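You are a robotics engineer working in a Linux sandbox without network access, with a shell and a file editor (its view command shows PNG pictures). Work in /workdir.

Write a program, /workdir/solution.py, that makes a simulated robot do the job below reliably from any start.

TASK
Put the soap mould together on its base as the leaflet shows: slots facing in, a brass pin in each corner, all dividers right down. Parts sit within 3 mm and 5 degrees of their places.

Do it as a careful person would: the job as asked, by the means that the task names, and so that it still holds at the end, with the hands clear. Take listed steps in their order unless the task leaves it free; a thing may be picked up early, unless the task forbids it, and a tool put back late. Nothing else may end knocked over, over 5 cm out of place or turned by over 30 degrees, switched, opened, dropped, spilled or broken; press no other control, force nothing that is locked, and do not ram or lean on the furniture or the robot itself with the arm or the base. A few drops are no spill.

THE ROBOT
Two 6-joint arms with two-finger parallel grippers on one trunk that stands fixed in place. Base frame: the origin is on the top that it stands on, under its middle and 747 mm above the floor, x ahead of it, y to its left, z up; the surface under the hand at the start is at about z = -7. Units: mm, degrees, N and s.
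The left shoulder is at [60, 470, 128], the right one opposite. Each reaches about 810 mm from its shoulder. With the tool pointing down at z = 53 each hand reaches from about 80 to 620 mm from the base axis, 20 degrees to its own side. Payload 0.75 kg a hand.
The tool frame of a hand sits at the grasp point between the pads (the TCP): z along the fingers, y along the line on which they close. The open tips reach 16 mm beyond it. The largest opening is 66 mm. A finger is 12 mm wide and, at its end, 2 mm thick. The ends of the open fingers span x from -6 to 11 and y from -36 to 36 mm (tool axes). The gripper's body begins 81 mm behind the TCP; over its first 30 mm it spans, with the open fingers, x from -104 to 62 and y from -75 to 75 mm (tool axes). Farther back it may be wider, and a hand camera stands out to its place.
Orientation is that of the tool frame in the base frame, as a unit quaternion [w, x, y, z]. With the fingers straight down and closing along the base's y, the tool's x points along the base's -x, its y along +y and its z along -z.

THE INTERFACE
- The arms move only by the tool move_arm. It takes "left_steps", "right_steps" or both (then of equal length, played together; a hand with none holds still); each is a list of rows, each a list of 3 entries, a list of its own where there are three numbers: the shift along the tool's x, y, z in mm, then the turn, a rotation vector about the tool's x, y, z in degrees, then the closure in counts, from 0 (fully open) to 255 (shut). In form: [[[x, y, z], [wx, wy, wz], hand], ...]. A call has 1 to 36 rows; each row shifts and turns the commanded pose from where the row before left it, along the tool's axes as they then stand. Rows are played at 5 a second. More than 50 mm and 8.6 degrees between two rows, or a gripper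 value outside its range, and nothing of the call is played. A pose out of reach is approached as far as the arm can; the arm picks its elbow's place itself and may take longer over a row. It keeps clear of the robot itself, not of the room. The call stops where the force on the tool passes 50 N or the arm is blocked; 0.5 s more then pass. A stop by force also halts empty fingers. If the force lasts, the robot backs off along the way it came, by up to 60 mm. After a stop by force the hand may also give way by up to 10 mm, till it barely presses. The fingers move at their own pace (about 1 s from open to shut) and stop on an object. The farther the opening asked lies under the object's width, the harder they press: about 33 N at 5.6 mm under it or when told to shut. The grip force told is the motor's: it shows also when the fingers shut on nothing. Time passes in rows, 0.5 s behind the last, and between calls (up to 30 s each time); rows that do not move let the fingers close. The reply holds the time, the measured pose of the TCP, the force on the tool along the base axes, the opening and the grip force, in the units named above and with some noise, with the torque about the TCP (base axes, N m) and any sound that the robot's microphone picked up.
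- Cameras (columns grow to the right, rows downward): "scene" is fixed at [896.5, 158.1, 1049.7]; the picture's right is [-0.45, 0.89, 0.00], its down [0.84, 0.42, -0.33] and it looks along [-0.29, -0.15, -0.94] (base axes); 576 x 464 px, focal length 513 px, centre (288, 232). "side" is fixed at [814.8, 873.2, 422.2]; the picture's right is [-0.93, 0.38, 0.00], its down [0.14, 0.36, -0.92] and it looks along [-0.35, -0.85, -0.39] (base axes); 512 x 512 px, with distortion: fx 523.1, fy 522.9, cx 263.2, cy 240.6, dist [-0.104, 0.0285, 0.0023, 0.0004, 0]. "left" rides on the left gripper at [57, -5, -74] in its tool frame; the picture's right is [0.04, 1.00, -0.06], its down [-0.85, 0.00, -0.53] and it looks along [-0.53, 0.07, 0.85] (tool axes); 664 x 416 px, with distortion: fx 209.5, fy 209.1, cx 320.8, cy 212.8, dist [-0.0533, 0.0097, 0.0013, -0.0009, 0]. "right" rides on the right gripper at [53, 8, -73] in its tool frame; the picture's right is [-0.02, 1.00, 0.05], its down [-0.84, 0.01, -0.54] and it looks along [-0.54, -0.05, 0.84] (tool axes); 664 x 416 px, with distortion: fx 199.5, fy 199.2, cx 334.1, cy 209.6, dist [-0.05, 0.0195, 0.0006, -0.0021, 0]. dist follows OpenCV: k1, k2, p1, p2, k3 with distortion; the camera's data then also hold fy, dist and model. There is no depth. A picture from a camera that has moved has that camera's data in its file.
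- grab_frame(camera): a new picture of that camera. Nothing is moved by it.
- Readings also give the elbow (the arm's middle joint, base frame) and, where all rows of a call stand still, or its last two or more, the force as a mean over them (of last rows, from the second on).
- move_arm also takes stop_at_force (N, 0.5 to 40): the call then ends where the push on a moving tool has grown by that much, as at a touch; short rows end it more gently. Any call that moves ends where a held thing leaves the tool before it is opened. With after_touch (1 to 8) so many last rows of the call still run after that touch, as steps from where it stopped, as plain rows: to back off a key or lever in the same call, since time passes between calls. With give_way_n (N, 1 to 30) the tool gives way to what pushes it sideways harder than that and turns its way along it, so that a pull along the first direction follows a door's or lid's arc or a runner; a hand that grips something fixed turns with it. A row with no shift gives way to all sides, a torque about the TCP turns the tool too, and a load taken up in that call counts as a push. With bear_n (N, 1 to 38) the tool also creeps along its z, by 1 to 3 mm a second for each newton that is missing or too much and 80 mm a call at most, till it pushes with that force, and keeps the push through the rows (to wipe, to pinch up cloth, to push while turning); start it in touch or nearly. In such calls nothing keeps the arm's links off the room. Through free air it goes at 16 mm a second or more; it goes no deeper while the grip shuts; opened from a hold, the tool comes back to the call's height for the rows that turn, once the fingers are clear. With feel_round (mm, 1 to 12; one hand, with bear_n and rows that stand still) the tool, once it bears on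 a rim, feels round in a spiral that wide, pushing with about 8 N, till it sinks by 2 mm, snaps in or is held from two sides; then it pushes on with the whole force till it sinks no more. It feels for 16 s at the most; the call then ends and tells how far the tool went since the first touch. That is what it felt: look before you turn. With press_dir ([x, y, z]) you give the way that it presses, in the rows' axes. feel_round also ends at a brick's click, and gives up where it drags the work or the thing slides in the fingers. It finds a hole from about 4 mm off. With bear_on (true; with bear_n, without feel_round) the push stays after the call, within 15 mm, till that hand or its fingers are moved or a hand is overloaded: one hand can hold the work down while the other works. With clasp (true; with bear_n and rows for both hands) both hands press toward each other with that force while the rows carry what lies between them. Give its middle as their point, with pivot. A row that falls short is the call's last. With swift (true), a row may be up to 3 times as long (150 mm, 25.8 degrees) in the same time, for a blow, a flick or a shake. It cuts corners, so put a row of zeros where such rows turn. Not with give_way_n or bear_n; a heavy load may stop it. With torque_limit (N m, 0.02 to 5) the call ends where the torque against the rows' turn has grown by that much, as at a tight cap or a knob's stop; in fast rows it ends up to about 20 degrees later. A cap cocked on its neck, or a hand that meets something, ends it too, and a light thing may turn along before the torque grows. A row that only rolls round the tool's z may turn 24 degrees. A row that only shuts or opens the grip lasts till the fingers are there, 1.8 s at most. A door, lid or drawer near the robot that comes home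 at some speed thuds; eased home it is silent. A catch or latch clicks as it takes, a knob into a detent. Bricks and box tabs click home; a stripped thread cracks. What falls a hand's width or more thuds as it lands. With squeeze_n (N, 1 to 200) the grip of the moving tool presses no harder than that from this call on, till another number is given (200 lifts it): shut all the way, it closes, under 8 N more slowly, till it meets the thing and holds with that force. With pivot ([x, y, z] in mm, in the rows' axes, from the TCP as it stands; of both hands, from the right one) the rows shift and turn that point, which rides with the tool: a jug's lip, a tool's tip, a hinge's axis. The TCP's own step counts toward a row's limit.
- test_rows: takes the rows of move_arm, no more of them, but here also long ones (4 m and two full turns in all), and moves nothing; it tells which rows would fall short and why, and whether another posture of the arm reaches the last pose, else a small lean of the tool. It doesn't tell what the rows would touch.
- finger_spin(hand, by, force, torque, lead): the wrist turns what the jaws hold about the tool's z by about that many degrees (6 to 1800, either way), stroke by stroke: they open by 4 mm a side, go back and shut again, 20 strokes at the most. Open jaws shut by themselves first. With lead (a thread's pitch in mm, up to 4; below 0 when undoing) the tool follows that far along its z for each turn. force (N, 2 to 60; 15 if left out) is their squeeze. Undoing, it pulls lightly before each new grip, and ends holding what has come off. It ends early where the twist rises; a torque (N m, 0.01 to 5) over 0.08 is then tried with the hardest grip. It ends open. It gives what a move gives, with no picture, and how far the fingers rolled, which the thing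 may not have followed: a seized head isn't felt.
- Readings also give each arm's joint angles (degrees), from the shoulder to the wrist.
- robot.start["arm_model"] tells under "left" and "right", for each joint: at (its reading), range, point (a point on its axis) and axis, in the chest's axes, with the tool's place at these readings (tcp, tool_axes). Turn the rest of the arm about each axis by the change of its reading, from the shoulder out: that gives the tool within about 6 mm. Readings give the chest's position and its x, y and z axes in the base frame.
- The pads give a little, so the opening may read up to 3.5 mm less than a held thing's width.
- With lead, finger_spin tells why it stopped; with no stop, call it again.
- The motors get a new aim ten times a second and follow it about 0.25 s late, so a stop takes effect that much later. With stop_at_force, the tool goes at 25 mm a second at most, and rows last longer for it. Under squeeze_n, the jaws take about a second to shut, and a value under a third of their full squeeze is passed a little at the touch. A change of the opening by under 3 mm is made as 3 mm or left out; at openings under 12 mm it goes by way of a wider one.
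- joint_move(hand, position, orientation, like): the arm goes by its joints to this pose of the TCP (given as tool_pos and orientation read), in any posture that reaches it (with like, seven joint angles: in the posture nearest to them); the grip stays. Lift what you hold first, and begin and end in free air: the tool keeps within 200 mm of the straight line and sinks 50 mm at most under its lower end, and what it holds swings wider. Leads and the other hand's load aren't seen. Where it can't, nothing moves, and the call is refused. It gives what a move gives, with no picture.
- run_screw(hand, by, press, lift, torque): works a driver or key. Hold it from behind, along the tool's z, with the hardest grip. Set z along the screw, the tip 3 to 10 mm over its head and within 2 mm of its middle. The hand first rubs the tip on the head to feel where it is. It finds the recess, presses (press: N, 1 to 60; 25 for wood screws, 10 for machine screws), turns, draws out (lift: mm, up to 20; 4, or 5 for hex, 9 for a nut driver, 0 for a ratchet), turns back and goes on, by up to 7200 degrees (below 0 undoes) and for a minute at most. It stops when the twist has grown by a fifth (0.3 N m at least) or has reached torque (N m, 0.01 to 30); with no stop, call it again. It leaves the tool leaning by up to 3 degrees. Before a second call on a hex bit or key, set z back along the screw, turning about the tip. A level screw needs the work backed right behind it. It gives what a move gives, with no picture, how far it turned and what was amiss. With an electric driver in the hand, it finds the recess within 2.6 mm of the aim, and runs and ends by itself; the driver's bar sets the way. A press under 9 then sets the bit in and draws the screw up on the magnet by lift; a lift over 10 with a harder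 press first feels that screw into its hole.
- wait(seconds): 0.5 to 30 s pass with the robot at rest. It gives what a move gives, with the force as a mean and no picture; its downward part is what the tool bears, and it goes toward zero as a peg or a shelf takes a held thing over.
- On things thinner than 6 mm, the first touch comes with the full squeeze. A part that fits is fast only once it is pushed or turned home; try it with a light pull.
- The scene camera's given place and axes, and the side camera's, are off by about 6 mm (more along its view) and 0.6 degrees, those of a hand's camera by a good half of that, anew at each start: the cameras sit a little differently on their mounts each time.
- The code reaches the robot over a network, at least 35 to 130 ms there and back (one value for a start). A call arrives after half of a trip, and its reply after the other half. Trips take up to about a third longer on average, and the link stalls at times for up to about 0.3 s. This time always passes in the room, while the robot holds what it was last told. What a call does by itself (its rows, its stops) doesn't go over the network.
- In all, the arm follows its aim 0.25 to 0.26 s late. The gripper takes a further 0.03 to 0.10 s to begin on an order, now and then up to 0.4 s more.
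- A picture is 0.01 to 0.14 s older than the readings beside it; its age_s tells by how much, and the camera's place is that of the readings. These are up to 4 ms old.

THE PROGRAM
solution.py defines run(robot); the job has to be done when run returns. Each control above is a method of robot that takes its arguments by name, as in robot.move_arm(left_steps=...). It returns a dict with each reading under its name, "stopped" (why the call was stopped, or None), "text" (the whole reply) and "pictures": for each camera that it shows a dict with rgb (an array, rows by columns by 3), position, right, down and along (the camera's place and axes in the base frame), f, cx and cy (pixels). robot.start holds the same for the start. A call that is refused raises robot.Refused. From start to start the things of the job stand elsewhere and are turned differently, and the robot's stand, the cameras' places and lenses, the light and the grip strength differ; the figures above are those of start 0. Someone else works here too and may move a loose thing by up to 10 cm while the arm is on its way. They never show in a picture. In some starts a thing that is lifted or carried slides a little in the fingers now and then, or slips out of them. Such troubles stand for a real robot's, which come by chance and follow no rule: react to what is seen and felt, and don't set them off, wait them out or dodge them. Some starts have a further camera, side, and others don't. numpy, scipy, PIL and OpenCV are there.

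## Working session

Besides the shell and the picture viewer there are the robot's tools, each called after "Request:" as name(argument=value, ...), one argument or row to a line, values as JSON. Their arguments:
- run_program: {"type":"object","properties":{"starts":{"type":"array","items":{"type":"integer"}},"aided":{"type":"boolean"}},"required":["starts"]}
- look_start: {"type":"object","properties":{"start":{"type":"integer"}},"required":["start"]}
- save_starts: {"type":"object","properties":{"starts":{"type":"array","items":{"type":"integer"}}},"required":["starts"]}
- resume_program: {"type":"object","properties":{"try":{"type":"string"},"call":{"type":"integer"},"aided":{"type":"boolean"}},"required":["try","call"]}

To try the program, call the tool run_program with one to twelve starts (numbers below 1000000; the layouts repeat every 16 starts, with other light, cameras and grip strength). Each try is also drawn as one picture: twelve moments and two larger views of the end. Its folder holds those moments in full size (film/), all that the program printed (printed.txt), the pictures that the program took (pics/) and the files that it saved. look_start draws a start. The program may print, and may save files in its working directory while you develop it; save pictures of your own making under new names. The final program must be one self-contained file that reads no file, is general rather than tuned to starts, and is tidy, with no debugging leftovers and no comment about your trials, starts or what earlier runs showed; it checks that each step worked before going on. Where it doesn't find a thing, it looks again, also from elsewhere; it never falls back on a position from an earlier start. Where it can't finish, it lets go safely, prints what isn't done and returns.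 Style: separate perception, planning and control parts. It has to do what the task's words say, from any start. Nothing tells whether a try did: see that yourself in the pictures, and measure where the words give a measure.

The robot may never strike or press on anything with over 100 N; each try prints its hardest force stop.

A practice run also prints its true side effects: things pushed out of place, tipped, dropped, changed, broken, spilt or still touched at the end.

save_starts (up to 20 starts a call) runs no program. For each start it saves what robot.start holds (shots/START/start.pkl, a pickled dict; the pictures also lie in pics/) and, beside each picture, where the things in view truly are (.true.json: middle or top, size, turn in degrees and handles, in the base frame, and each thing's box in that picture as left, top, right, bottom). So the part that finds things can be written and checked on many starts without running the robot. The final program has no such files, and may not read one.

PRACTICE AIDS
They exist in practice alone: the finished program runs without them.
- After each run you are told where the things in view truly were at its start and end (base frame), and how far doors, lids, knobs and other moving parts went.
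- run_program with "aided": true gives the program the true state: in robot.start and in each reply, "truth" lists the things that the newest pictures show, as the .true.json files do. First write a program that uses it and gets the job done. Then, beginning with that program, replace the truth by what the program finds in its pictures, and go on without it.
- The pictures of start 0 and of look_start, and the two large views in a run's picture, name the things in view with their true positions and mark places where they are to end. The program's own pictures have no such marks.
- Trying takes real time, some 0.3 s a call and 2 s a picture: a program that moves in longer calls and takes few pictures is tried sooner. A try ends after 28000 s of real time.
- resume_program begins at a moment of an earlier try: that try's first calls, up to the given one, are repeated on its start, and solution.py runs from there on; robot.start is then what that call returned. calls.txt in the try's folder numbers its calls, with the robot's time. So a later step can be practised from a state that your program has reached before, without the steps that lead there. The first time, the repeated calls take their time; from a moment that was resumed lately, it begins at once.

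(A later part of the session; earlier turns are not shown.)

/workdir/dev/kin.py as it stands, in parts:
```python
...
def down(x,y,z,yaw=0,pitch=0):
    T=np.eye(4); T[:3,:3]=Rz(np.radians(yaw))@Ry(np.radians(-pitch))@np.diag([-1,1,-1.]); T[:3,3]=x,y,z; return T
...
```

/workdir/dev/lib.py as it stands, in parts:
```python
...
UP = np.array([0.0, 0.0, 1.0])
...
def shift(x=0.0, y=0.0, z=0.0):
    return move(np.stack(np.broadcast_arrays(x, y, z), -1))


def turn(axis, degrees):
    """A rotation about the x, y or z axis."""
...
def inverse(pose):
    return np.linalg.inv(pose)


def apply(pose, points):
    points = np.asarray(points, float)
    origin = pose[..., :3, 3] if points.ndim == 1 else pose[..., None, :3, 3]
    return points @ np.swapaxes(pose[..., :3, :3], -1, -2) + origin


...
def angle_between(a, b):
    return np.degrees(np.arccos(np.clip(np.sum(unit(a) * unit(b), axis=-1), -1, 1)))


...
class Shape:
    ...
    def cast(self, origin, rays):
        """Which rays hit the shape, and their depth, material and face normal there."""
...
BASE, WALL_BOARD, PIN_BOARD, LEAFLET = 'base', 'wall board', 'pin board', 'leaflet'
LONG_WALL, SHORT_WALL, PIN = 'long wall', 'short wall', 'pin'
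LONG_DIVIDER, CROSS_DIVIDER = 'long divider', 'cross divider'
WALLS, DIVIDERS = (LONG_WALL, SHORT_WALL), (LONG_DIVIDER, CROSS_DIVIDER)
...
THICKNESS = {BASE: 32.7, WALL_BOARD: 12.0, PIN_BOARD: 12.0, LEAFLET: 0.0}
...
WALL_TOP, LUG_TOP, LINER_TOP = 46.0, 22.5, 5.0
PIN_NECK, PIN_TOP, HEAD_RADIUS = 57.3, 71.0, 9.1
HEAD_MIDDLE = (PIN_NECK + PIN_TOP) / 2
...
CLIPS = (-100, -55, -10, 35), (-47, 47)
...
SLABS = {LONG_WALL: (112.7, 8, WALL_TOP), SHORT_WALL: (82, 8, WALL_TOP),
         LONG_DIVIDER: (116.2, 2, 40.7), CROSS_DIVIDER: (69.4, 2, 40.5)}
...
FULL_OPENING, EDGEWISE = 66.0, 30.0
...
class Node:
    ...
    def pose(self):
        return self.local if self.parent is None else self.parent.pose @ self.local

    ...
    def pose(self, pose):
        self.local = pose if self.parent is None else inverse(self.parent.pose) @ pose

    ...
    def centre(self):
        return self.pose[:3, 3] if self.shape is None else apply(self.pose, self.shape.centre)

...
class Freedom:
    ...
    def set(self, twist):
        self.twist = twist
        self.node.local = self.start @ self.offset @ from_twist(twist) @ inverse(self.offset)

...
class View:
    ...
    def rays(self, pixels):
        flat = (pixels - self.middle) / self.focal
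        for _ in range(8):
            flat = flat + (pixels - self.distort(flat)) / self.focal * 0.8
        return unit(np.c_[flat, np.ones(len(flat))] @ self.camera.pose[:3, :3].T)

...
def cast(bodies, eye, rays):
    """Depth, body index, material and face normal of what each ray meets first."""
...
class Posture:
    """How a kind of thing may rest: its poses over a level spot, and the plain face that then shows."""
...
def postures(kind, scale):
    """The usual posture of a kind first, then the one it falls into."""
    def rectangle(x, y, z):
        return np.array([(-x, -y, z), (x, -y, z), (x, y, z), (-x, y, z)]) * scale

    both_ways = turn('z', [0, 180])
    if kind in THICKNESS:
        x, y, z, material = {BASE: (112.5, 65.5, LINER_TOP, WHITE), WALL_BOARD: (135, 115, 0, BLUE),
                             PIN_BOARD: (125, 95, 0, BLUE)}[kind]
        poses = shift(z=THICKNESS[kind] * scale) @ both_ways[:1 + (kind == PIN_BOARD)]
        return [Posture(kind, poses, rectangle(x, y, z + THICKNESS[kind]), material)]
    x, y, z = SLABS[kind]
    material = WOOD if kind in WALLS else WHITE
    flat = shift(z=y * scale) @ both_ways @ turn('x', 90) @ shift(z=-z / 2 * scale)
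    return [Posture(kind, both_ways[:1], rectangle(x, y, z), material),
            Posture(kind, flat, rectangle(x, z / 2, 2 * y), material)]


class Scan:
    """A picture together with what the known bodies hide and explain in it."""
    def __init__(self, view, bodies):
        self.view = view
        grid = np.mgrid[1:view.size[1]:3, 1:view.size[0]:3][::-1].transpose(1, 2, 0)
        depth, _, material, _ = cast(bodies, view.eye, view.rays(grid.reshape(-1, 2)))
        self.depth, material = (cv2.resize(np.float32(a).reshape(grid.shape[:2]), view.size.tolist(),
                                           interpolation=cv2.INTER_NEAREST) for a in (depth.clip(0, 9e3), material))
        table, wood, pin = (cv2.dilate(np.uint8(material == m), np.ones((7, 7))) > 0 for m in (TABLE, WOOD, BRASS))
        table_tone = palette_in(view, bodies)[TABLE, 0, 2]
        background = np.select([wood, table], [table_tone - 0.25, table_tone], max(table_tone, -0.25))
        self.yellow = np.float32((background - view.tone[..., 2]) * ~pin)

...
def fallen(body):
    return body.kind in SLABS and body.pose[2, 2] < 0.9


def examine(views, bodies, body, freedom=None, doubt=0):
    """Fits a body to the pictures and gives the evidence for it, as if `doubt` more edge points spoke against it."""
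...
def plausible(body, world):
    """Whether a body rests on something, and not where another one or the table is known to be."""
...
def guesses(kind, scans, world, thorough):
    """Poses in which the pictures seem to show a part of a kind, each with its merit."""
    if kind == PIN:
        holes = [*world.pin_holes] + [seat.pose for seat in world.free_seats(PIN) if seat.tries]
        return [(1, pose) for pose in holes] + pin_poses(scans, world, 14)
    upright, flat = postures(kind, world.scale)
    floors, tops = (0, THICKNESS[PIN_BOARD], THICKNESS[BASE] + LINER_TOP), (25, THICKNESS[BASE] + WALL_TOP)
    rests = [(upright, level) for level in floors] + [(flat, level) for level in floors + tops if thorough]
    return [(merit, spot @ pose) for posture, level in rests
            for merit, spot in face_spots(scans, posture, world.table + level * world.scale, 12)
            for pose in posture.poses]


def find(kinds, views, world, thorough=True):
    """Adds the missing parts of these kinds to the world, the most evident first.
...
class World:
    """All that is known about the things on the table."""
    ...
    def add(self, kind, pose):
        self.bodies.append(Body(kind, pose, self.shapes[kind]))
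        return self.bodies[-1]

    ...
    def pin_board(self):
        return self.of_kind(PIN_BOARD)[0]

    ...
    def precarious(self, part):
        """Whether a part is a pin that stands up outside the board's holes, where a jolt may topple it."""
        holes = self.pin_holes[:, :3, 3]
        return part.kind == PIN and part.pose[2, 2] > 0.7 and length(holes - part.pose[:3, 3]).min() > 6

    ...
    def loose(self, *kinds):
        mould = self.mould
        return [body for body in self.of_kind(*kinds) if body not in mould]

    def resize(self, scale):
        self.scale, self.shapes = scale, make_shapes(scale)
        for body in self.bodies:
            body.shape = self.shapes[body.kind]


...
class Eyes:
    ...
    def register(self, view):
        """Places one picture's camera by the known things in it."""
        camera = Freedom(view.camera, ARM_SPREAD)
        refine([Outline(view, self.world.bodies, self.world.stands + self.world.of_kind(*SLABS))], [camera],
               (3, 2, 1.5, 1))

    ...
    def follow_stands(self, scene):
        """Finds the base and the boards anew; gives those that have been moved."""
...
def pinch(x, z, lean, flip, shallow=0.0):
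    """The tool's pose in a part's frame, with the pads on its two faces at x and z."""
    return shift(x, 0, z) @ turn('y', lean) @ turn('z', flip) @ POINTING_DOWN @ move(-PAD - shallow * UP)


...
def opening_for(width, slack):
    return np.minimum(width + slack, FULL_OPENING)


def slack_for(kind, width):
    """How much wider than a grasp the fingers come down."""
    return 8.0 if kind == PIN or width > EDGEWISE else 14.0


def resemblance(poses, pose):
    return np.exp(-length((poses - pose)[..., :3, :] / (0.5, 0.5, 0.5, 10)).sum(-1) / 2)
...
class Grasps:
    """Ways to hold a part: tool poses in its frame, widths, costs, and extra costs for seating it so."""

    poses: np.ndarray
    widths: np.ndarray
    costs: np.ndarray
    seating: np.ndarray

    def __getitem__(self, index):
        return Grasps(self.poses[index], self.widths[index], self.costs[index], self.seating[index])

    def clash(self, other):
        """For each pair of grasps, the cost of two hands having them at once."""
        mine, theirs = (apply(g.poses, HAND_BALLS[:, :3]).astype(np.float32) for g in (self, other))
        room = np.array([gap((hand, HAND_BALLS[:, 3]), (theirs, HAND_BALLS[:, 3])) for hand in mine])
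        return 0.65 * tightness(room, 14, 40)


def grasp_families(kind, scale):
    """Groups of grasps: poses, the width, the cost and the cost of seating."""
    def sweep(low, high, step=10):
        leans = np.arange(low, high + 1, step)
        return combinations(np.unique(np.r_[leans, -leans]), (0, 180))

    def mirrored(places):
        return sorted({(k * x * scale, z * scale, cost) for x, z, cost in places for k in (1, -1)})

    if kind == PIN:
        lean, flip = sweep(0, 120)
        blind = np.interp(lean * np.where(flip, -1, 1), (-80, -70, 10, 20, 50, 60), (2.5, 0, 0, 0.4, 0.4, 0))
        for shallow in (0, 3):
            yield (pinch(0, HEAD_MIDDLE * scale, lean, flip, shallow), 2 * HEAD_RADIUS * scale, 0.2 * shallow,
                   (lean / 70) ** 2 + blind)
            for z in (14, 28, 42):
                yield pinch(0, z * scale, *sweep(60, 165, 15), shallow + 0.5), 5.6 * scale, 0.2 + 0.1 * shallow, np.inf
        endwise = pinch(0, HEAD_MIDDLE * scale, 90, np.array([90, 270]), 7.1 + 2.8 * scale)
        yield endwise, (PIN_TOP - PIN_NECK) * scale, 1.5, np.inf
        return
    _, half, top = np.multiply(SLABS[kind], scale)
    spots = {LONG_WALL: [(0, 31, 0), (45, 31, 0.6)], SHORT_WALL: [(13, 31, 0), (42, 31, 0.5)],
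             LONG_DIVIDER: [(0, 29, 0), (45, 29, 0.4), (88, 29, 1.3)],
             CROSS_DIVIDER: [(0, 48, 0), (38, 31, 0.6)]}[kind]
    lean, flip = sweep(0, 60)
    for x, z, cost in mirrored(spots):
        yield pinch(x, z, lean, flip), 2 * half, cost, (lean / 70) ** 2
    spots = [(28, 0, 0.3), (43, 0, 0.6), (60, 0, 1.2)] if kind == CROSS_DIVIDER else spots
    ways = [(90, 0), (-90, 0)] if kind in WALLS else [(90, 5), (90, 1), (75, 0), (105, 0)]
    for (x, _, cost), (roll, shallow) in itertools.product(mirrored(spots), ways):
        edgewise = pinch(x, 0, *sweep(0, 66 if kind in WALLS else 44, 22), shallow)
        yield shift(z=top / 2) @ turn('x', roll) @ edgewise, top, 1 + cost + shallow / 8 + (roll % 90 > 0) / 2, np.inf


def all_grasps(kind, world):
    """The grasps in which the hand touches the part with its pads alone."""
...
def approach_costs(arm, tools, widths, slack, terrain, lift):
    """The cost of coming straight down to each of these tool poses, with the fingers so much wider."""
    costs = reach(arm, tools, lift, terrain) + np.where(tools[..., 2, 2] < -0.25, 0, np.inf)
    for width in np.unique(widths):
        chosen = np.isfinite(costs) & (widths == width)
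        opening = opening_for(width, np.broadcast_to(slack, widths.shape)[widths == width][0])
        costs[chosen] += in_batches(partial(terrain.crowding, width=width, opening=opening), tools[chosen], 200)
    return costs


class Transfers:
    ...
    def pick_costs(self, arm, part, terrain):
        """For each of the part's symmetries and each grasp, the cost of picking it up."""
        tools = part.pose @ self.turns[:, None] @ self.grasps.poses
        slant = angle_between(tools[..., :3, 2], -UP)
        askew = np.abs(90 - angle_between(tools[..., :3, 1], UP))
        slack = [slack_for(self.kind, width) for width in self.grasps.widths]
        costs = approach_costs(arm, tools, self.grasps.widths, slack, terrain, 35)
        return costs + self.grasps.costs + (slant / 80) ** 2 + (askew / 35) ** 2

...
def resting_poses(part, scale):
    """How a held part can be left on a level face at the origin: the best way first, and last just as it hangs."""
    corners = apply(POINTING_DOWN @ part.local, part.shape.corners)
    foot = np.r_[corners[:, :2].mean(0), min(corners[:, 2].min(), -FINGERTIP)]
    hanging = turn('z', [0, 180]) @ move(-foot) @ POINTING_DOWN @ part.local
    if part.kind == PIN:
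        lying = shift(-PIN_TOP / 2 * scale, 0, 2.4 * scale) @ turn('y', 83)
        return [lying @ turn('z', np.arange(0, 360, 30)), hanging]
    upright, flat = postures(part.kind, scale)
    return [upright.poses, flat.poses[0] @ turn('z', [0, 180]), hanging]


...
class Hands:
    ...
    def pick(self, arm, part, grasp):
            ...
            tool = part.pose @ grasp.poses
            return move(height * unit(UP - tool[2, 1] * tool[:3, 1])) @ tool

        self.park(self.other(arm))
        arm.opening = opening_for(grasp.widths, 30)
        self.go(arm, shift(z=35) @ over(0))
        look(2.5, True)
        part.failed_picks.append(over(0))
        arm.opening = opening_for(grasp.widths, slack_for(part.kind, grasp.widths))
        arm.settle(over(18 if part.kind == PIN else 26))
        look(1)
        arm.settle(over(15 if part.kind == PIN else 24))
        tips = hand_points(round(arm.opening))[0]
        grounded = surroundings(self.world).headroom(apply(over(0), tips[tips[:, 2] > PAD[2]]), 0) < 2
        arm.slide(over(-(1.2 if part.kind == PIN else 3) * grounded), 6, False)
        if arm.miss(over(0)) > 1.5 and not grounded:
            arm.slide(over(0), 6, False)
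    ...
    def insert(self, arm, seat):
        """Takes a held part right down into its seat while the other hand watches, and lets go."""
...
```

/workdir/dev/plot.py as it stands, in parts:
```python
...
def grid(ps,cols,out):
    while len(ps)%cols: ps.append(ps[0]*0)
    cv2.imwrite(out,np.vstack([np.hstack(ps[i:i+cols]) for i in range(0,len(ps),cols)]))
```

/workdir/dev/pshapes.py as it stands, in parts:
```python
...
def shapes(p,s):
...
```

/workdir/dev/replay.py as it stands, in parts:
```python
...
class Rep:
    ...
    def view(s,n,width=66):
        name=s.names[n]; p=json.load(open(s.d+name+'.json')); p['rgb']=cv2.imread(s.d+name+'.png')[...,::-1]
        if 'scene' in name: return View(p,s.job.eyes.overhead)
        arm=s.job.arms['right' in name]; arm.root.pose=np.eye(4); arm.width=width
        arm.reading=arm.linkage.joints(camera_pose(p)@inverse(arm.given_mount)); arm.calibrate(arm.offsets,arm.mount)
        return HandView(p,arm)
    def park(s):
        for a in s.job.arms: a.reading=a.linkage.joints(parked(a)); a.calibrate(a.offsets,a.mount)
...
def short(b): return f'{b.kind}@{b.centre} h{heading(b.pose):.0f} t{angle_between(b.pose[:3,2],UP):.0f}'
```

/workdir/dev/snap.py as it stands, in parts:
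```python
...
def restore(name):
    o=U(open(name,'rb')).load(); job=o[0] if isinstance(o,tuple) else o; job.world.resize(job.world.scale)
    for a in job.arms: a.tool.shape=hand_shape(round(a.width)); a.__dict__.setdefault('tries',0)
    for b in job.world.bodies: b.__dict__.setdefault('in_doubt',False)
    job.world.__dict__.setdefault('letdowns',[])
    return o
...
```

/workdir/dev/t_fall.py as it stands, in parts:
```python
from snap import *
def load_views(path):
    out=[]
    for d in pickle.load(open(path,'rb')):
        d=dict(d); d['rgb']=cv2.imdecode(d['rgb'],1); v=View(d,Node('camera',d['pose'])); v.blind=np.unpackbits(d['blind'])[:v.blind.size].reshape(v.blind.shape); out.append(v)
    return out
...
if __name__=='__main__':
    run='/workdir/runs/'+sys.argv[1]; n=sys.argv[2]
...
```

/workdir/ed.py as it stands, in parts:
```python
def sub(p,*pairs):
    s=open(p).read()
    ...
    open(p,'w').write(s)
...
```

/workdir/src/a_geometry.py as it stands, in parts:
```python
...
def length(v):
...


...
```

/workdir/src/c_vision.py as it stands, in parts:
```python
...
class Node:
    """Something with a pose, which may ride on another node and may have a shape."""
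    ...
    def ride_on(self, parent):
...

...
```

View /workdir/v/a.png

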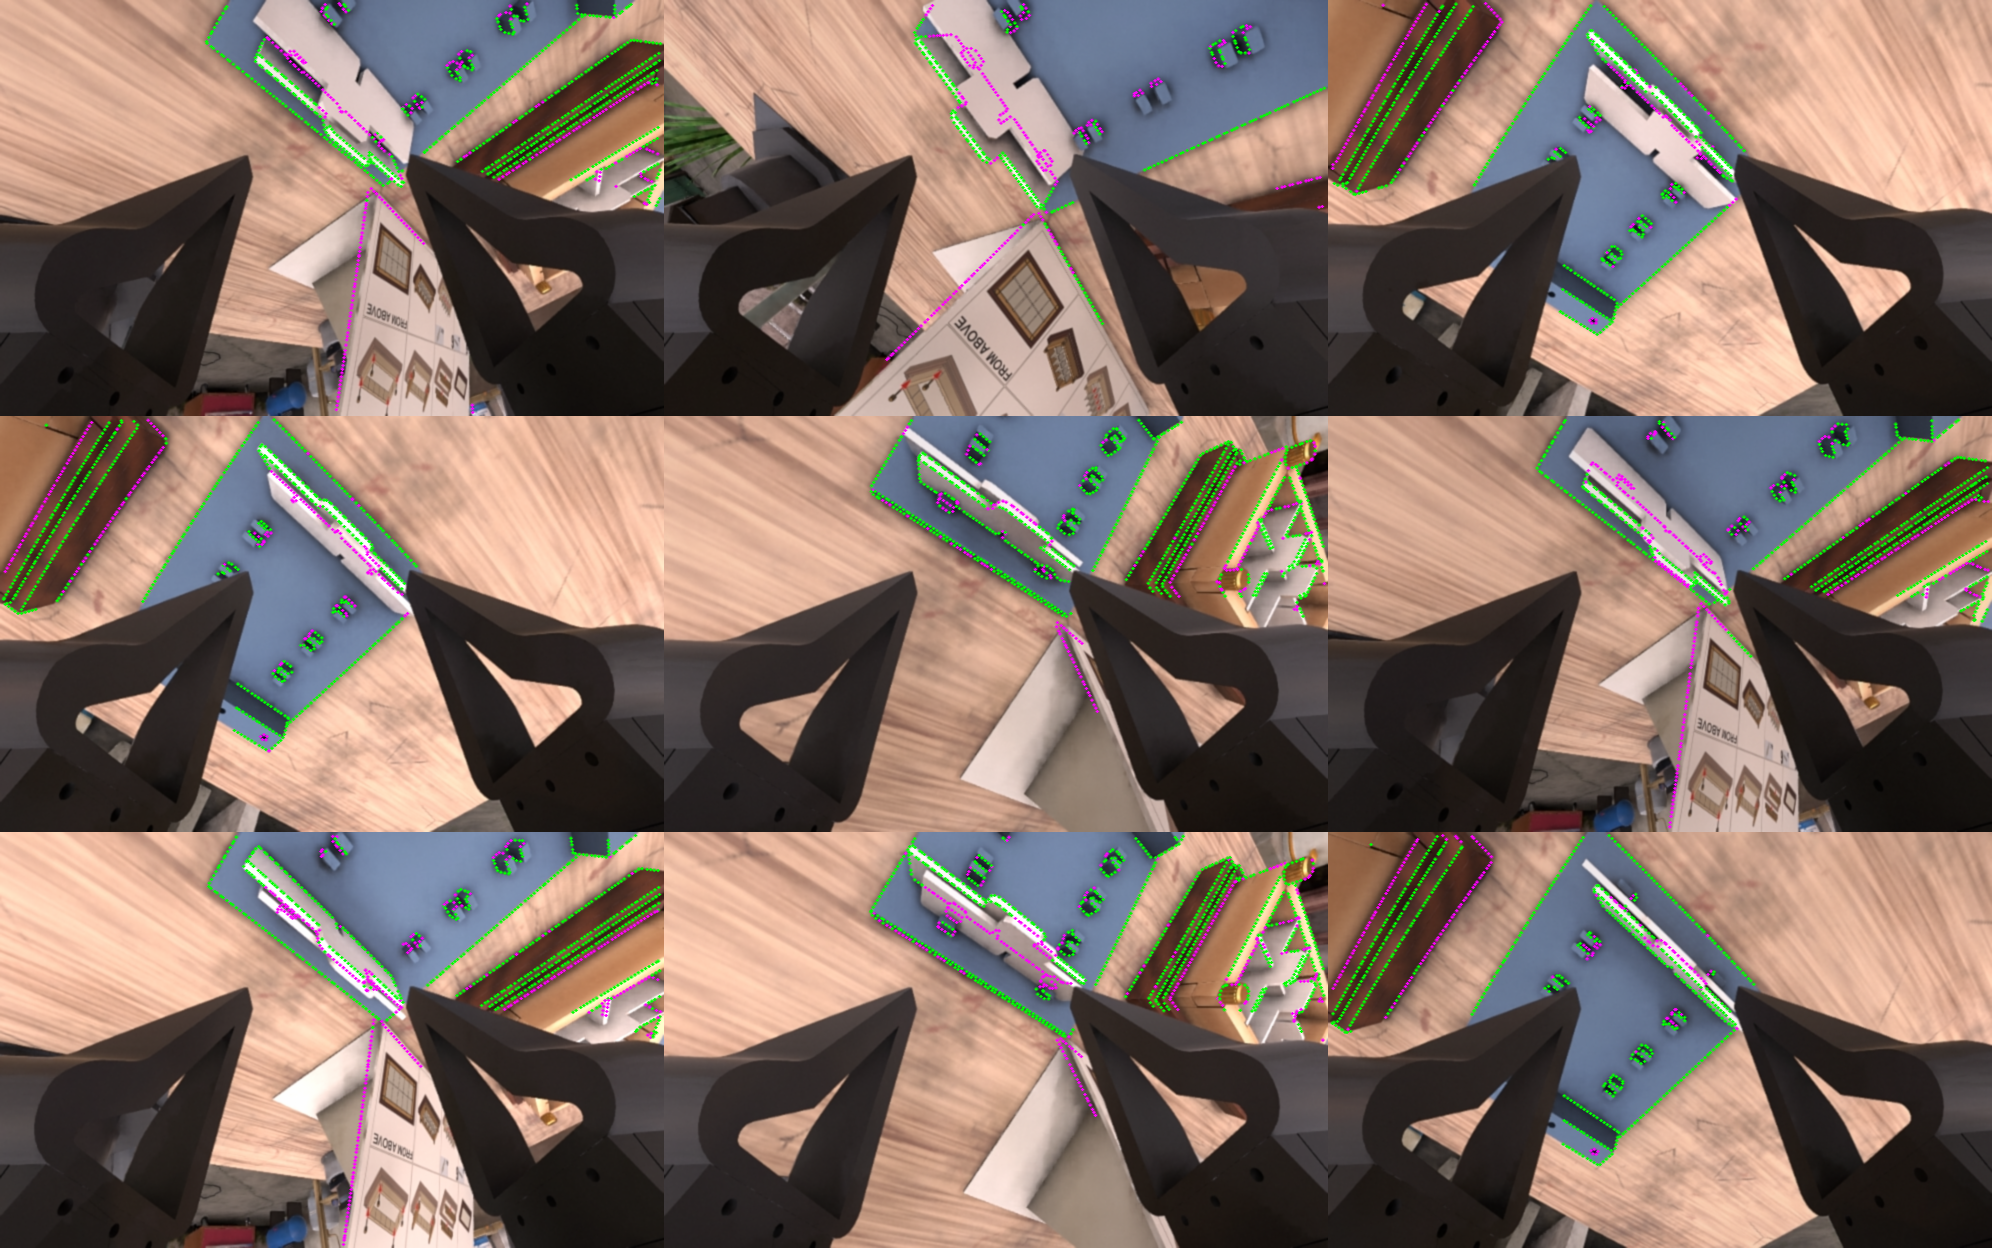

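```bash
cd /workdir; cat dev/t_fv.py; echo ----; cat dev/t_fd.py; echo ----; cat dev/snap.py; ls runs/02[89]_*/views*.pkl runs/03[01]_*/views*.pkl | sed 's/runs.//; s/.views/:/; s/.pkl//' | tr '\n' ' '; cat dev/z_drop.py
```

```text
# python t_fv.py RUN:N : find_missing on saved views; draws what is added
from t_fall import *
r,n=sys.argv[1].split(':'); run='/workdir/runs/'+r
job=restore(f'{run}/before{n}.pkl'); views=load_views(f'{run}/views{n}.pkl'); w=job.world; old=list(w.bodies)
job.eyes.find_missing(views)
for b in w.bodies:
    if b not in old:
        rest=[x for x in w.bodies if x is not b]; print(inverse(w.base.pose)@b.pose)
        ims=[around(draw(Outline(v,w.bodies,[b],spacing=2.5),3),v.project(b.centre),70,3) for v in best_views(views,rest,b,6)]
        sheet(ims,3)
----
# python t_fd.py RUN:N ... : find_missing on saved views; prints what is added
from t_fall import *
import time
for a in sys.argv[1:]:
    r,n=a.split(':'); run='/workdir/runs/'+r
    job=restore(f'{run}/before{n}.pkl'); views=load_views(f'{run}/views{n}.pkl'); w=job.world; old=list(w.bodies); t=time.time()
    miss=[k for k in SEATS if w.missing(k)]
    job.eyes.find_missing(views)
    print(a,miss,'->',[(b.kind,b.centre.round().tolist(),round(angle_between(b.pose[:3,2],UP)),round(examine(views,[x for x in w.bodies if x is not b],b,doubt=45),2)) for b in w.bodies if b not in old],'%.0fs'%(time.time()-t))
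----
# load snapshots offline: from snap import *; job,arms,anchors,subject,a,k,calls=restore(path)
import sys,pickle,glob,json,os; sys.path.insert(0,'/workdir/dev')
import lib; from lib import *
np.set_printoptions(precision=1,suppress=True,linewidth=250,floatmode='fixed')
sys._classes=vars(lib)
class U(pickle.Unpickler):
    def persistent_load(s,i): return None
def restore(name):
    o=U(open(name,'rb')).load(); job=o[0] if isinstance(o,tuple) else o; job.world.resize(job.world.scale)
    for a in job.arms: a.tool.shape=hand_shape(round(a.width)); a.__dict__.setdefault('tries',0)
    for b in job.world.bodies: b.__dict__.setdefault('in_doubt',False)
    job.world.__dict__.setdefault('letdowns',[])
    return o
_idx={}
def picture(run,call,cam=None):
    """the picture that call number `call` (1-based) took"""
    if run not in _idx:
        grabs=[int(l.split()[0]) for l in open(run+'/calls.txt') if 'grab_frame' in l]
        fs=sorted([f for f in glob.glob(run+'/pics/*.png') if not os.path.basename(f).startswith('000_')],key=lambda f:int(os.path.basename(f).split('_')[0]))
        _idx[run]=dict(zip(grabs[len(grabs)-len(fs):],fs))
    f=_idx[run][call]; d=json.load(open(f[:-4]+'.json')); d['rgb']=cv2.imread(f)[...,::-1].copy(); assert cam is None or cam in f,(f,cam); return d
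def replay(run,n):
    job,arms,anchors,subject,a,k,calls=o=restore(f'{run}/s{n:03d}.pkl'); q=iter(range(calls+1,calls+9))
    job.eyes.picture=lambda cam:picture(run,next(q),cam)
    return o
def draw(o,sc=2):
    v=o.view; im=cv2.resize(v.rgb[...,::-1].astype(np.uint8),None,fx=sc,fy=sc,interpolation=cv2.INTER_CUBIC)
    if len(o):
        sp=o.support(); px,_=o.update()
        for p,s in zip(px,sp): cv2.circle(im,tuple(((p+.5)*sc*16-8).astype(int).tolist()),16,(0,255,0) if s>.5 else (255,0,255),-1,cv2.LINE_AA,4)
    return im
def around(im,c,r,sc): 
    im=cv2.copyMakeBorder(im,r*sc,r*sc,r*sc,r*sc,0); x,y=np.clip((np.asarray(c)*sc).astype(int),0,np.array(im.shape[1::-1])-2*r*sc); return im[y:y+2*r*sc,x:x+2*r*sc].copy()
def sheet(ims,cols,out='/workdir/v/a.png'):
    ims=list(ims)
    while len(ims)%cols: ims.append(ims[0]*0)
    cv2.imwrite(out,np.vstack([np.hstack(ims[i:i+cols]) for i in range(0,len(ims),cols)]))
def looks(pattern,runs='016'):
    """(run, n) of the looks that follow log lines matching the pattern"""
    import re
    for run in sorted(glob.glob(f'/workdir/runs/{runs}_start*')):
        on=False
        for l in open(run+'/log.txt'):
            m=re.search(r' o(\d\d\d) ev',l)
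            if m and on: yield run,int(m[1])
            elif not m and '. aim' not in l: on=bool(re.search(pattern,l))
def pic(f): d=json.load(open(f[:-4]+'.json')); d['rgb']=cv2.imread(f)[...,::-1].copy(); return d
def jobs(run): return sorted(glob.glob(f'{run}/job*.pkl'),key=lambda p:int(p.split('job')[-1][:-4]))
def scenes(run): return sorted([f for f in glob.glob(run+'/pics/*scene.png') if '/000_' not in f],key=lambda f:int(os.path.basename(f).split('_')[0]))
028_start49:118 028_start49:47 028_start52:1094 028_start52:49 028_start52:853 028_start55:48 028_start60:452 028_start60:459 028_start60:465 028_start60:471 028_start60:480 028_start60:491 028_start60:498 028_start60:50 028_start60:505 028_start60:511 028_start60:519 028_start60:530 028_start60:536 028_start60:544 028_start60:550 028_start60:558 028_start60:570 028_start60:576 028_start60:582 028_start60:588 028_start60:595 028_start63:47 028_start63:590 028_start63:609 028_start66:111 028_start66:46 028_start66:646 028_start66:671 028_start66:698 028_start66:722 028_start66:866 028_start66:877 028_start66:887 028_start66:898 028_start69:120 028_start69:248 028_start69:49 028_start69:698 028_start69:768 028_start69:778 028_start69:789 028_start69:800 028_start91:50 028_start91:64 028_start91:689 028_start91:779 028_start91:785 028_start91:794 028_start91:804 028_start91:815 028_start91:825 029_start16:123 029_start16:176 029_start16:199 029_start16:227 029_start16:281 029_start16:338 029_start16:46 029_start19:128 029_start19:178 029_start19:201 029_start19:230 029_start19:287 029_start19:315 029_start19:47 029_start23:125 029_start23:132 029_start23:197 029_start23:218 029_start23:270 029_start23:322 029_start23:370 029_start23:413 029_start23:419 029_start23:426 029_start23:432 029_start23:439 029_start23:50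 029_start24:134 029_start24:191 029_start24:237 029_start24:260 029_start24:312 029_start24:354 029_start24:403 029_start24:52 029_start28:122 029_start28:153 029_start28:184 029_start28:204 029_start28:225 029_start28:248 029_start28:312 029_start28:326 029_start28:348 029_start28:362 029_start28:388 029_start28:415 029_start28:442 029_start28:46 029_start28:469 029_start28:516 029_start31:136 029_start31:143 029_start31:177 029_start31:205 029_start31:228 029_start31:240 029_start31:284 029_start31:337 029_start31:411 029_start31:449 029_start31:47 029_start31:495 030_start51:46 030_start56:155 030_start56:47 030_start56:59 030_start65:47 030_start65:492 030_start65:78 030_start68:51 030_start71:417 030_start71:52 030_start71:63 030_start73:129 030_start73:366 030_start73:44 030_start73:55 030_start73:683 030_start82:286 030_start82:48 031_start107:48 031_start67:243 031_start67:287 031_start67:406 031_start67:52 031_start67:703 031_start67:923 031_start70:270 031_start70:327 031_start70:459 031_start70:48 031_start74:383 031_start74:49 031_start74:61 031_start74:67 031_start74:74 031_start74:83 031_start76:51 031_start77:115 031_start77:369 031_start77:48 031_start78:50 031_start79:48 031_start85:45 
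_SQ=[200]
_g0=Arm.grip
def _grip(self,opening,squeeze=200): _g0(self,opening,_SQ[0] if opening==0 and self.width>35 else 200)
Arm.grip=_grip
def _drop(self,arm,k,rng):
    w=self.world; part=arm.load; terrain=surroundings(w,part)
    if k%3!=1:
        x,yaw,t=combinations((-5+rng.uniform(10,25),rng.uniform(48,66)),(0,180),(14,-14))
        poses=w.pin_board.pose@shift(x*w.scale,rng.uniform(-12,12),2)@turn('z',90+yaw+rng.uniform(-4,4))@turn('x',t)
    else:
        x,y,yaw,t=combinations(np.arange(260,600,20),np.arange(-450,450,20),np.arange(0,360,30),(14,-14))
        poses=shift(x,y,w.table+2)@turn('z',yaw)@turn('x',t)
        feet=apply(poses,np.array([(a,0,3) for a in range(-70,71,10)],float))
        ok=(terrain.headroom(feet,8)>0)&(terrain.headroom(feet,30)<0)&(w.outside(feet).max(1)<-20); poses=poses[ok]
    c=approach_costs(arm,poses@inverse(part.local),np.full(len(poses),arm.grasp.widths),14,terrain,50)+2*rng.random(len(poses))
    if not np.isfinite(c.min(initial=np.inf)): pose=free_spot(arm,w,self.transfers[part.kind])@shift(z=2)@turn('x',14)
    else: pose=poses[c.argmin()]
    self.focus=pose[:3,3]; self.hands.put_down(arm,pose); raise Trouble('dropped')
def _assemble(self):
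    w=self.world; T=self.transfers[CROSS_DIVIDER]; rng=np.random.default_rng(int(abs(w.base.centre[0])*10)); seats=w.free_seats(CROSS_DIVIDER)
    k=-2; unsure=False; nudged=False
    while k<7 and _S['calls']<520:
        try:
            holder=next((a for a in self.arms if a.load),None)
            if unsure: unsure=False; self.recover()
            elif holder and holder.load.in_doubt: self.make_sure(holder)
            elif holder:
                step=T.next_move(holder,seats) if holder.grasp.widths>30 else None
                if isinstance(step,Handover): self.hands.hand_over(*step); _log('RESULT handed')
                elif k<0: k+=1; self.put_away(holder)
                elif k==6: return
                else: k+=1; nudged=False; _drop(self,holder,k,rng)
            else:
                fl=[p for p in w.loose(CROSS_DIVIDER) if fallen(p)]
                if fl:
                    plan=T.best_pick(fl,seats); _SQ[0]=int(rng.choice([200,12])); _log('RESULT plan',plan.cost,'squeeze',_SQ[0],'tilt',angle_between(plan.part.pose[:3,2],UP),'z',plan.part.centre[2]-w.table)
                    if (not np.isfinite(plan.cost) or (k%3==1 and not nudged and rng.random()<0.6)):
                        nudged=True
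                        if self.bring_into_reach(plan.part): continue
                    self.pick(plan); _log('RESULT picked')
                    if rng.random()<0.3: plan.part.in_doubt=True
                else:
                    ps=[p for p in w.on_board if p.kind==CROSS_DIVIDER] or w.loose(CROSS_DIVIDER)
                    p=max(ps,key=lambda p:apply(inverse(w.pin_board.pose),p.centre)[0]); self.pick(T.best_pick([p],[]))
                    if k==-2: p.in_doubt=True
        except Trouble: unsure=True
Job.assemble=_assemble
```

```bash
cd /workdir; export OMP_NUM_THREADS=1 OPENBLAS_NUM_THREADS=1; cat dev/t_fall.py | head -20; mkdir -p /workdir/dev/old; cp dev/lib.py dev/old/lib.py; cat > dev/t_reg.py <<'EOF'
# python t_reg.py old|new K N : find_missing on all saved views (share K of N) -> v/reg_<tag>K.pkl
import sys,importlib.util
tag,K,N=sys.argv[1],int(sys.argv[2]),int(sys.argv[3])
if tag=='old':
    sp=importlib.util.spec_from_file_location('lib','/workdir/dev/old/lib.py'); m=importlib.util.module_from_spec(sp); sys.modules['lib']=m; sp.loader.exec_module(m)
from t_fall import *
import time
out={}
fs=sorted(glob.glob('/workdir/runs/02[89]_*/views*.pkl')+glob.glob('/workdir/runs/03*/views*.pkl'))
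for f in fs[K::N]:
    job=restore(f.replace('views','before')); w=job.world; old=list(w.bodies)
    if not any(map(w.missing,SLABS)): continue
    views=load_views(f); t=time.process_time()
    for thorough, kinds in itertools.product((False, True), (WALLS, DIVIDERS)): find(kinds, views, w, thorough)
    out[f.split('runs/')[1]]=([(b.kind,b.centre.round().tolist(),round(angle_between(b.pose[:3,2],UP)),round(float(examine(views,[x for x in w.bodies if x is not b],b,doubt=45)),2)) for b in w.bodies if b not in old],sum(map(w.missing,SLABS)),round(time.process_time()-t))
    pickle.dump(out,open(f'/workdir/v/reg_{tag}{K}.pkl','wb'))
EOF
cd dev; (python t_reg.py old 0 2 > /tmp/r0.log 2>&1 &) ; (python t_reg.py old 1 2 > /tmp/r1.log 2>&1 &); sleep 20; cat /tmp/r0.log
```

```text
from snap import *
def load_views(path):
    out=[]
    for d in pickle.load(open(path,'rb')):
        d=dict(d); d['rgb']=cv2.imdecode(d['rgb'],1); v=View(d,Node('camera',d['pose'])); v.blind=np.unpackbits(d['blind'])[:v.blind.size].reshape(v.blind.shape); out.append(v)
    return out
def known(w): return ' '.join(f"{b.kind[0]}{b.kind.split()[-1][0]}({b.centre[0]:.0f},{b.centre[1]:.0f},{b.centre[2]:.0f};{angle_between(b.pose[:3,2],UP):.0f})" for b in w.bodies)
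if __name__=='__main__':
    run='/workdir/runs/'+sys.argv[1]; n=sys.argv[2]
    job=restore(f'{run}/before{n}.pkl'); views=load_views(f'{run}/views{n}.pkl'); w=job.world
    print(len(views),known(w),[k for k in SEATS if w.missing(k)])
    job.eyes.find_missing(views); print(known(w),[k for k in SEATS if w.missing(k)])
    sheet([cv2.resize(draw(Outline(v,w.bodies),1),(664,416)) for v in views[:1]+views[1:][-5:]],2)
```

```bash
cd /workdir; export OMP_NUM_THREADS=1 OPENBLAS_NUM_THREADS=1; grep -n "slack" src/*.py | cut -c1-170; cat > /tmp/e.py <<'EOF'
import sys; sys.path.insert(0,'/workdir')
from ed import *
sub('/workdir/src/e_finding.py',
'''"""The usual posture of a kind first, then the one it falls into."""''',
'''"""The usual posture of a kind first, then those it falls into: flat, or leaning on something."""''',
"""    return [Posture(kind, both_ways[:1], rectangle(x, y, z), material),
            Posture(kind, flat, rectangle(x, z / 2, 2 * y), material)]
""",
"""    side, aslant = rectangle(x, z / 2, 2 * y), turn('x', 50) @ shift(y=z / 2 * scale)
    return [Posture(kind, both_ways[:1], rectangle(x, y, z), material), Posture(kind, flat, side, material),
            Posture(kind, aslant @ flat[1:], apply(aslant, side), material)]
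""",
"""        depth, _, material, _ = cast(bodies, view.eye, view.rays(grid.reshape(-1, 2)))
""",
"""        depth, index, material, _ = cast(bodies, view.eye, view.rays(grid.reshape(-1, 2)))
        depth -= 9 * np.isin(index, [k for k, body in enumerate(bodies) if body.kind in DIVIDERS])
""",
"""    upright, flat = postures(kind, world.scale)
    floors, tops = (0, THICKNESS[PIN_BOARD], THICKNESS[BASE] + LINER_TOP), (25, THICKNESS[BASE] + WALL_TOP)
    rests = [(upright, level) for level in floors] + [(flat, level) for level in floors + tops if thorough]
""",
"""    upright, flat, aslant = postures(kind, world.scale)
    floors, tops = (0, THICKNESS[PIN_BOARD], THICKNESS[BASE] + LINER_TOP), (25, THICKNESS[BASE] + WALL_TOP)
    rests = [(upright, level) for level in floors]
    if thorough:
        rests += [(flat, level) for level in floors + tops] + [(aslant, level) for level in floors]
""")
sub('/workdir/src/g_planning2.py',
"    upright, flat = postures(part.kind, scale)","    upright, flat, _ = postures(part.kind, scale)",
'''def slack_for(kind, width):
    """How much wider than a grasp the fingers come down."""
    return 8.0 if kind == PIN or width > EDGEWISE else 14.0


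''','',
'''    """Ways to hold a part: tool poses in its frame, widths, costs, and extra costs for seating it so."""

    poses: np.ndarray
    widths: np.ndarray
    costs: np.ndarray
    seating: np.ndarray

    def __getitem__(self, index):
        return Grasps(self.poses[index], self.widths[index], self.costs[index], self.seating[index])
''',
'''    """Ways to hold a part."""

    poses: np.ndarray  # of the tool, in the part's frame
    widths: np.ndarray
    slacks: np.ndarray  # how much wider the fingers come down
    costs: np.ndarray
    seating: np.ndarray  # the extra costs for seating the part so

    def __getitem__(self, index):
        return Grasps(*(column[index] for column in vars(self).values()))
''',
'''"""Groups of grasps: poses, the width, the cost and the cost of seating."""''',
'''"""Groups of grasps: poses, the width, the slack, the cost and the cost of seating."""''',
"""            yield (pinch(0, HEAD_MIDDLE * scale, lean, flip, shallow), 2 * HEAD_RADIUS * scale, 0.2 * shallow,
""","""            yield (pinch(0, HEAD_MIDDLE * scale, lean, flip, shallow), 2 * HEAD_RADIUS * scale, 8, 0.2 * shallow,
""",
"""                yield pinch(0, z * scale, *sweep(60, 165, 15), shallow + 0.5), 5.6 * scale, 0.2 + 0.1 * shallow, np.inf
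""","""                by_shank = pinch(0, z * scale, *sweep(60, 165, 15), shallow + 0.5)
                yield by_shank, 5.6 * scale, 8, 0.2 + 0.1 * shallow, np.inf
""",
"(PIN_TOP - PIN_NECK) * scale, 1.5, np.inf","(PIN_TOP - PIN_NECK) * scale, 8, 1.5, np.inf",
"""        yield pinch(x, z, lean, flip), 2 * half, cost, (lean / 70) ** 2
""","""        yield pinch(x, z, lean, flip), 2 * half, 14, cost, (lean / 70) ** 2
    hemmed_in = {LONG_DIVIDER: [(45, 37, 4), (105, 37, 5)], CROSS_DIVIDER: [(0, 55, 3.5), (38, 37, 4), (58, 37, 4.5)]}
    for x, z, cost in mirrored(hemmed_in.get(kind, [])):
        yield pinch(x, z, *sweep(0, 20, 20)), 2 * half, 5, cost, np.inf
""",
"""        edgewise = pinch(x, 0, *sweep(0, 66 if kind in WALLS else 44, 22), shallow)
        yield shift(z=top / 2) @ turn('x', roll) @ edgewise, top, 1 + cost + shallow / 8 + (roll % 90 > 0) / 2, np.inf
""","""        edgewise = turn('x', roll) @ pinch(x, 0, *sweep(0, 66 if kind in WALLS else 44, 22), shallow)
        yield shift(z=top / 2) @ edgewise, top, 8, 1 + cost + shallow / 8 + (roll % 90 > 0) / 2, np.inf
""",
"""    for width in np.unique(widths):
        chosen = np.isfinite(costs) & (widths == width)
        opening = opening_for(width, np.broadcast_to(slack, widths.shape)[widths == width][0])
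""","""    openings = opening_for(widths, slack)
    for width, opening in set(zip(widths, openings)):
        chosen = np.isfinite(costs) & (widths == width) & (openings == opening)
""",
"""        slack = [slack_for(self.kind, width) for width in self.grasps.widths]
        costs = approach_costs(arm, tools, self.grasps.widths, slack, terrain, 35)
""","""        costs = approach_costs(arm, tools, self.grasps.widths, self.grasps.slacks, terrain, 35)
""")
sub('/workdir/src/i_skills.py',"slack_for(part.kind, grasp.widths)","grasp.slacks")
sub('/workdir/src/f_world.py',
'''        """Whether a part is a pin that stands up outside the board's holes, where a jolt may topple it."""
''',
'''        """Whether a part stands up outside the pin board's clips and holes, where a jolt may topple it."""
        if part.kind == CROSS_DIVIDER:
            feet = apply(inverse(self.pin_board.pose) @ part.pose, np.outer(CLIPS[1], (1, 0, 0))) / self.scale
            return part in self.on_board and not fallen(part) and np.abs(feet[:, :1] - CLIPS[0]).min() > 4
''')
EOF
python /tmp/e.py; python build.py; awk 'length>120{print FILENAME": "FNR}' src/*.py; cd dev; python - <<'EOF'
from lib import *
np.set_printoptions(precision=2,suppress=True)
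p=postures(CROSS_DIVIDER,1)[2]; print(p.poses,p.face)
w=World(); g=all_grasps(CROSS_DIVIDER,w); print(len(g.poses),(g.slacks==5).sum()); g=all_grasps(LONG_DIVIDER,w); print(len(g.poses),(g.slacks==5).sum())
EOF
time python t_98.py
```

```text
src/g_planning2.py:19:def opening_for(width, slack):
src/g_planning2.py:20:    return np.minimum(width + slack, FULL_OPENING)
src/g_planning2.py:23:def slack_for(kind, width):
src/g_planning2.py:100:def approach_costs(arm, tools, widths, slack, terrain, lift):
src/g_planning2.py:105:        opening = opening_for(width, np.broadcast_to(slack, widths.shape)[widths == width][0])
src/g_planning2.py:154:        slack = [slack_for(self.kind, width) for width in self.grasps.widths]
src/g_planning2.py:155:        costs = approach_costs(arm, tools, self.grasps.widths, slack, terrain, 35)
src/h_control.py:191:    def let_go(self, slack=8):
src/h_control.py:195:        self.grip(opening_for(self.width + 1, slack))
src/i_skills.py:52:        arm.opening = opening_for(grasp.widths, slack_for(part.kind, grasp.widths))
[[[-1.   -0.    0.   -0.  ]
  [ 0.   -0.77  0.64 -1.53]
  [ 0.    0.64  0.77  1.29]
  [ 0.    0.    0.    1.  ]]] [[-69.4   -3.06   2.57]
 [ 69.4   -3.06   2.57]
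 [ 69.4   22.97  33.6 ]
 [-69.4   22.97  33.6 ]]
290 30
292 24
scale 1.0673305837582576
['base@[454.8 -80.2  20. ] h-109 t0', 'pin board@[506.7 242.2  20. ] h-13 t0']
758 38
   cross divider@[399.9 266.2  43.7] h-103 t7 ev 0.83 cost 7.8 [-61.9   0.   39.5] 4.2693223350330305
   cross divider@[422.1 272.5  38.2] h-102 t37 ev 0.78 cost inf [-40.6   0.   33.1] 4.2693223350330305
776 32
   cross divider@[397.  266.4  43.6] h-102 t7 ev 0.84 cost 7.4 [-61.9   0.   39.5] 4.2693223350330305
   cross divider@[418.8 273.2  38.3] h-102 t36 ev 0.75 cost inf [-40.6   0.   33.1] 4.2693223350330305
795 33
   cross divider@[396.9 266.4  43.2] h78 t7 ev 0.83 cost 7.4 [61.9  0.  39.5] 4.2693223350330305
   cross divider@[418.7 273.   38.1] h-102 t37 ev 0.80 cost inf [-40.6   0.   33.1] 4.2693223350330305
814 6
   cross divider@[393.6 267.1  43.4] h-102 t7 ev 0.87 cost 8.3 [61.9  0.  39.5] 4.2693223350330305
   cross divider@[413.1 279.5  40. ] h79 t30 ev 0.80 cost inf [-40.6   0.   33.1] 4.2693223350330305
863 36
   cross divider@[393.8 268.5  43.2] h-102 t6 ev 0.61 cost 3.1 [ 0.   0.  51.2] 4.2693223350330305
886 31
   cross divider@[402.3 279.   43.3] h78 t8 ev 0.59 cost 3.1 [ 0.   0.  51.2] 4.2693223350330305
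907 7
   cross divider@[403.5 279.3  43. ] h-102 t0 ev 0.91 cost 8.2 [-61.9   0.   39.5] 4.2693223350330305
   cross divider@[387.8 268.7  43. ] h-102 t0 ev 0.88 cost 8.7 [61.9  0.  39.5] 4.2693223350330305
real	4m56.139s
user	3m15.194s
sys	0m2.321s
```

```bash
cd /workdir/dev; export OMP_NUM_THREADS=1 OPENBLAS_NUM_THREADS=1; cat > t_98b.py <<'EOF'
from replay import *
r=Rep('032_start98'); j=r.job; w=j.world; r.park()
sc=r.view(758); j.eyes.follow_stands(sc)
for s in w.seats[:9]+w.seats[9:11]: w.add(s.kind,s.pose).ride_on(w.base)
for g in ([863,865,868,870],[886,888,891,894]):
    w.bodies=[b for b in w.bodies if b not in w.loose(CROSS_DIVIDER)]
    vs=[r.view(n) for n in g]; r.park(); j.eyes.follow_stands(vs[0])
    for v in vs[1:]: j.eyes.register(v)
    find(DIVIDERS,vs,w,False); print(g[0],[short(b) for b in w.loose(CROSS_DIVIDER)])
    scans=[Scan(v,w.bodies) for v in vs]
    for m,p in guesses(CROSS_DIVIDER,scans,w,True):
        b=Node(CROSS_DIVIDER,p,w.shapes[CROSS_DIVIDER])
        if length(b.centre-(402,275,40))<25:
            s=short(b); pl=plausible(b,w); e=examine(vs,w.bodies,b,doubt=45)
            print('  %.2f'%m,s,pl,'->',short(b),'%.2f'%e,plausible(b,w))
EOF
python t_98b.py | sed 's/cross divider//g'
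```

```text
863 ['@[394.  267.4  43. ] h-102 t6']
  0.53 @[402.2 273.5  28.8] h79 t0 False -> @[399.3 276.4  30.8] h78 t6 0.25 False
  0.90 @[390.1 265.2  41.6] h-102 t0 False -> @[393.9 266.9  42.9] h-102 t7 0.62 False
  0.31 @[406.9 276.7  26.4] h77 t90 True -> @[406.1 279.5  21.7] h77 t93 0.18 True
  0.31 @[388.1 280.9  26.4] h-103 t90 True -> @[387.3 283.8  22.5] h-103 t86 0.33 True
  0.24 @[416.9 278.8  26.4] h91 t90 True -> @[412.8 277.8  29.5] h84 t35 0.08 False
  0.24 @[397.7 278.5  26.4] h-89 t90 False -> @[396.2 280.   29.8] h-101 t105 0.07 True
  0.56 @[394.8 272.2  35.7] h-102 t40 False -> @[397.9 268.1  31.9] h-102 t30 0.21 False
  0.31 @[394.7 271.9  63.1] h-100 t40 True -> @[399.4 268.   49.7] h-103 t27 0.29 True
886 ['@[402.3 279.   43.3] h78 t8']
  0.81 @[404.5 279.9  28.8] h78 t0 False -> @[405.  278.3  27.9] h77 t2 0.31 False
  0.45 @[387.7 259.4  28.8] h-102 t0 False -> @[391.1 267.3  42.9] h-102 t0 0.71 True
  0.94 @[402.6 277.2  41.6] h78 t0 False -> @[402.3 278.6  42.8] h78 t8 0.76 False
  0.31 @[405.6 264.5  40. ] h89 t90 True -> @[403.9 268.   49.4] h88 t54 0.10 True
  0.31 @[386.4 264.9  40. ] h-91 t90 True -> @[386.7 265.5  31.7] h-93 t133 0.13 True
  0.23 @[388.1 265.3  26.4] h-116 t90 True -> @[390.7 265.1  23.2] h-112 t143 0.09 True
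  0.23 @[405.4 257.   26.4] h64 t90 True -> @[404.5 257.2  40.3] h64 t44 0.07 True
  0.36 @[402.9 283.3  35.7] h77 t40 False -> @[400.5 278.6  41. ] h76 t11 0.14 False
  0.33 @[406.1 281.2  63.1] h77 t40 True -> @[398.8 278.8  59.7] h77 t24 0.15 True
```

```bash
cd /workdir; export OMP_NUM_THREADS=1 OPENBLAS_NUM_THREADS=1; cat > /tmp/e.py <<'EOF'
import sys; sys.path.insert(0,'/workdir')
from ed import *
sub('/workdir/src/e_finding.py',
"""        depth -= 9 * np.isin(index, [k for k, body in enumerate(bodies) if body.kind in DIVIDERS])
        self.depth, material = (cv2.resize(np.float32(a).reshape(grid.shape[:2]), view.size.tolist(),
                                           interpolation=cv2.INTER_NEAREST) for a in (depth.clip(0, 9e3), material))
""",
"""        depth, index, material = (
            cv2.resize(np.float32(a).reshape(grid.shape[:2]), view.size.tolist(), interpolation=cv2.INTER_NEAREST)
            for a in (depth.clip(0, 9e3), index, material))
        taken = np.isin(index, [k for k, body in enumerate(bodies) if body.kind in DIVIDERS])
        self.depth = np.minimum(depth, cv2.erode(np.where(taken, depth - 9, 9e3), np.ones((5, 5))))
""")
EOF
python /tmp/e.py; python build.py; cd dev; python t_98b.py | sed 's/cross divider//g' | awk '$1>0.35'; ls -la ../v/reg_*; pgrep -f t_reg
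```

```text
863 ['@[394.  267.4  43. ] h-102 t6']
  0.61 @[401.4 271.3  28.8] h79 t0 False -> @[397.9 269.8  30.6] h78 t7 0.26 False
  0.84 @[403.8 277.4  41.6] h-102 t0 True -> @[406.6 278.7  42.2] h-102 t17 0.80 True
  0.48 @[393.  270.9  35.7] h-102 t40 True -> @[395.2 266.9  25.5] h-102 t19 0.17 False
  0.37 @[397.1 281.8  63.1] h-104 t40 True -> @[403.7 279.5  51. ] h-103 t23 0.32 False
886 ['@[402.3 279.   43.3] h78 t8']
  0.46 @[388.  259.5  28.8] h78 t0 False -> @[391.  267.3  42.8] h78 t0 0.75 True
  0.91 @[389.9 269.7  41.6] h78 t0 True -> @[391.  267.3  43.2] h78 t0 0.83 True
  0.53 @[406.3 288.1  41.6] h-102 t0 False -> @[407.1 287.7  35.3] h-102 t4 0.24 False
-rw-r--r-- 1 agent agent 2061 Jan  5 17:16 ../v/reg_old0.pkl
-rw-r--r-- 1 agent agent 1900 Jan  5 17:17 ../v/reg_old1.pkl
31615
31617
```

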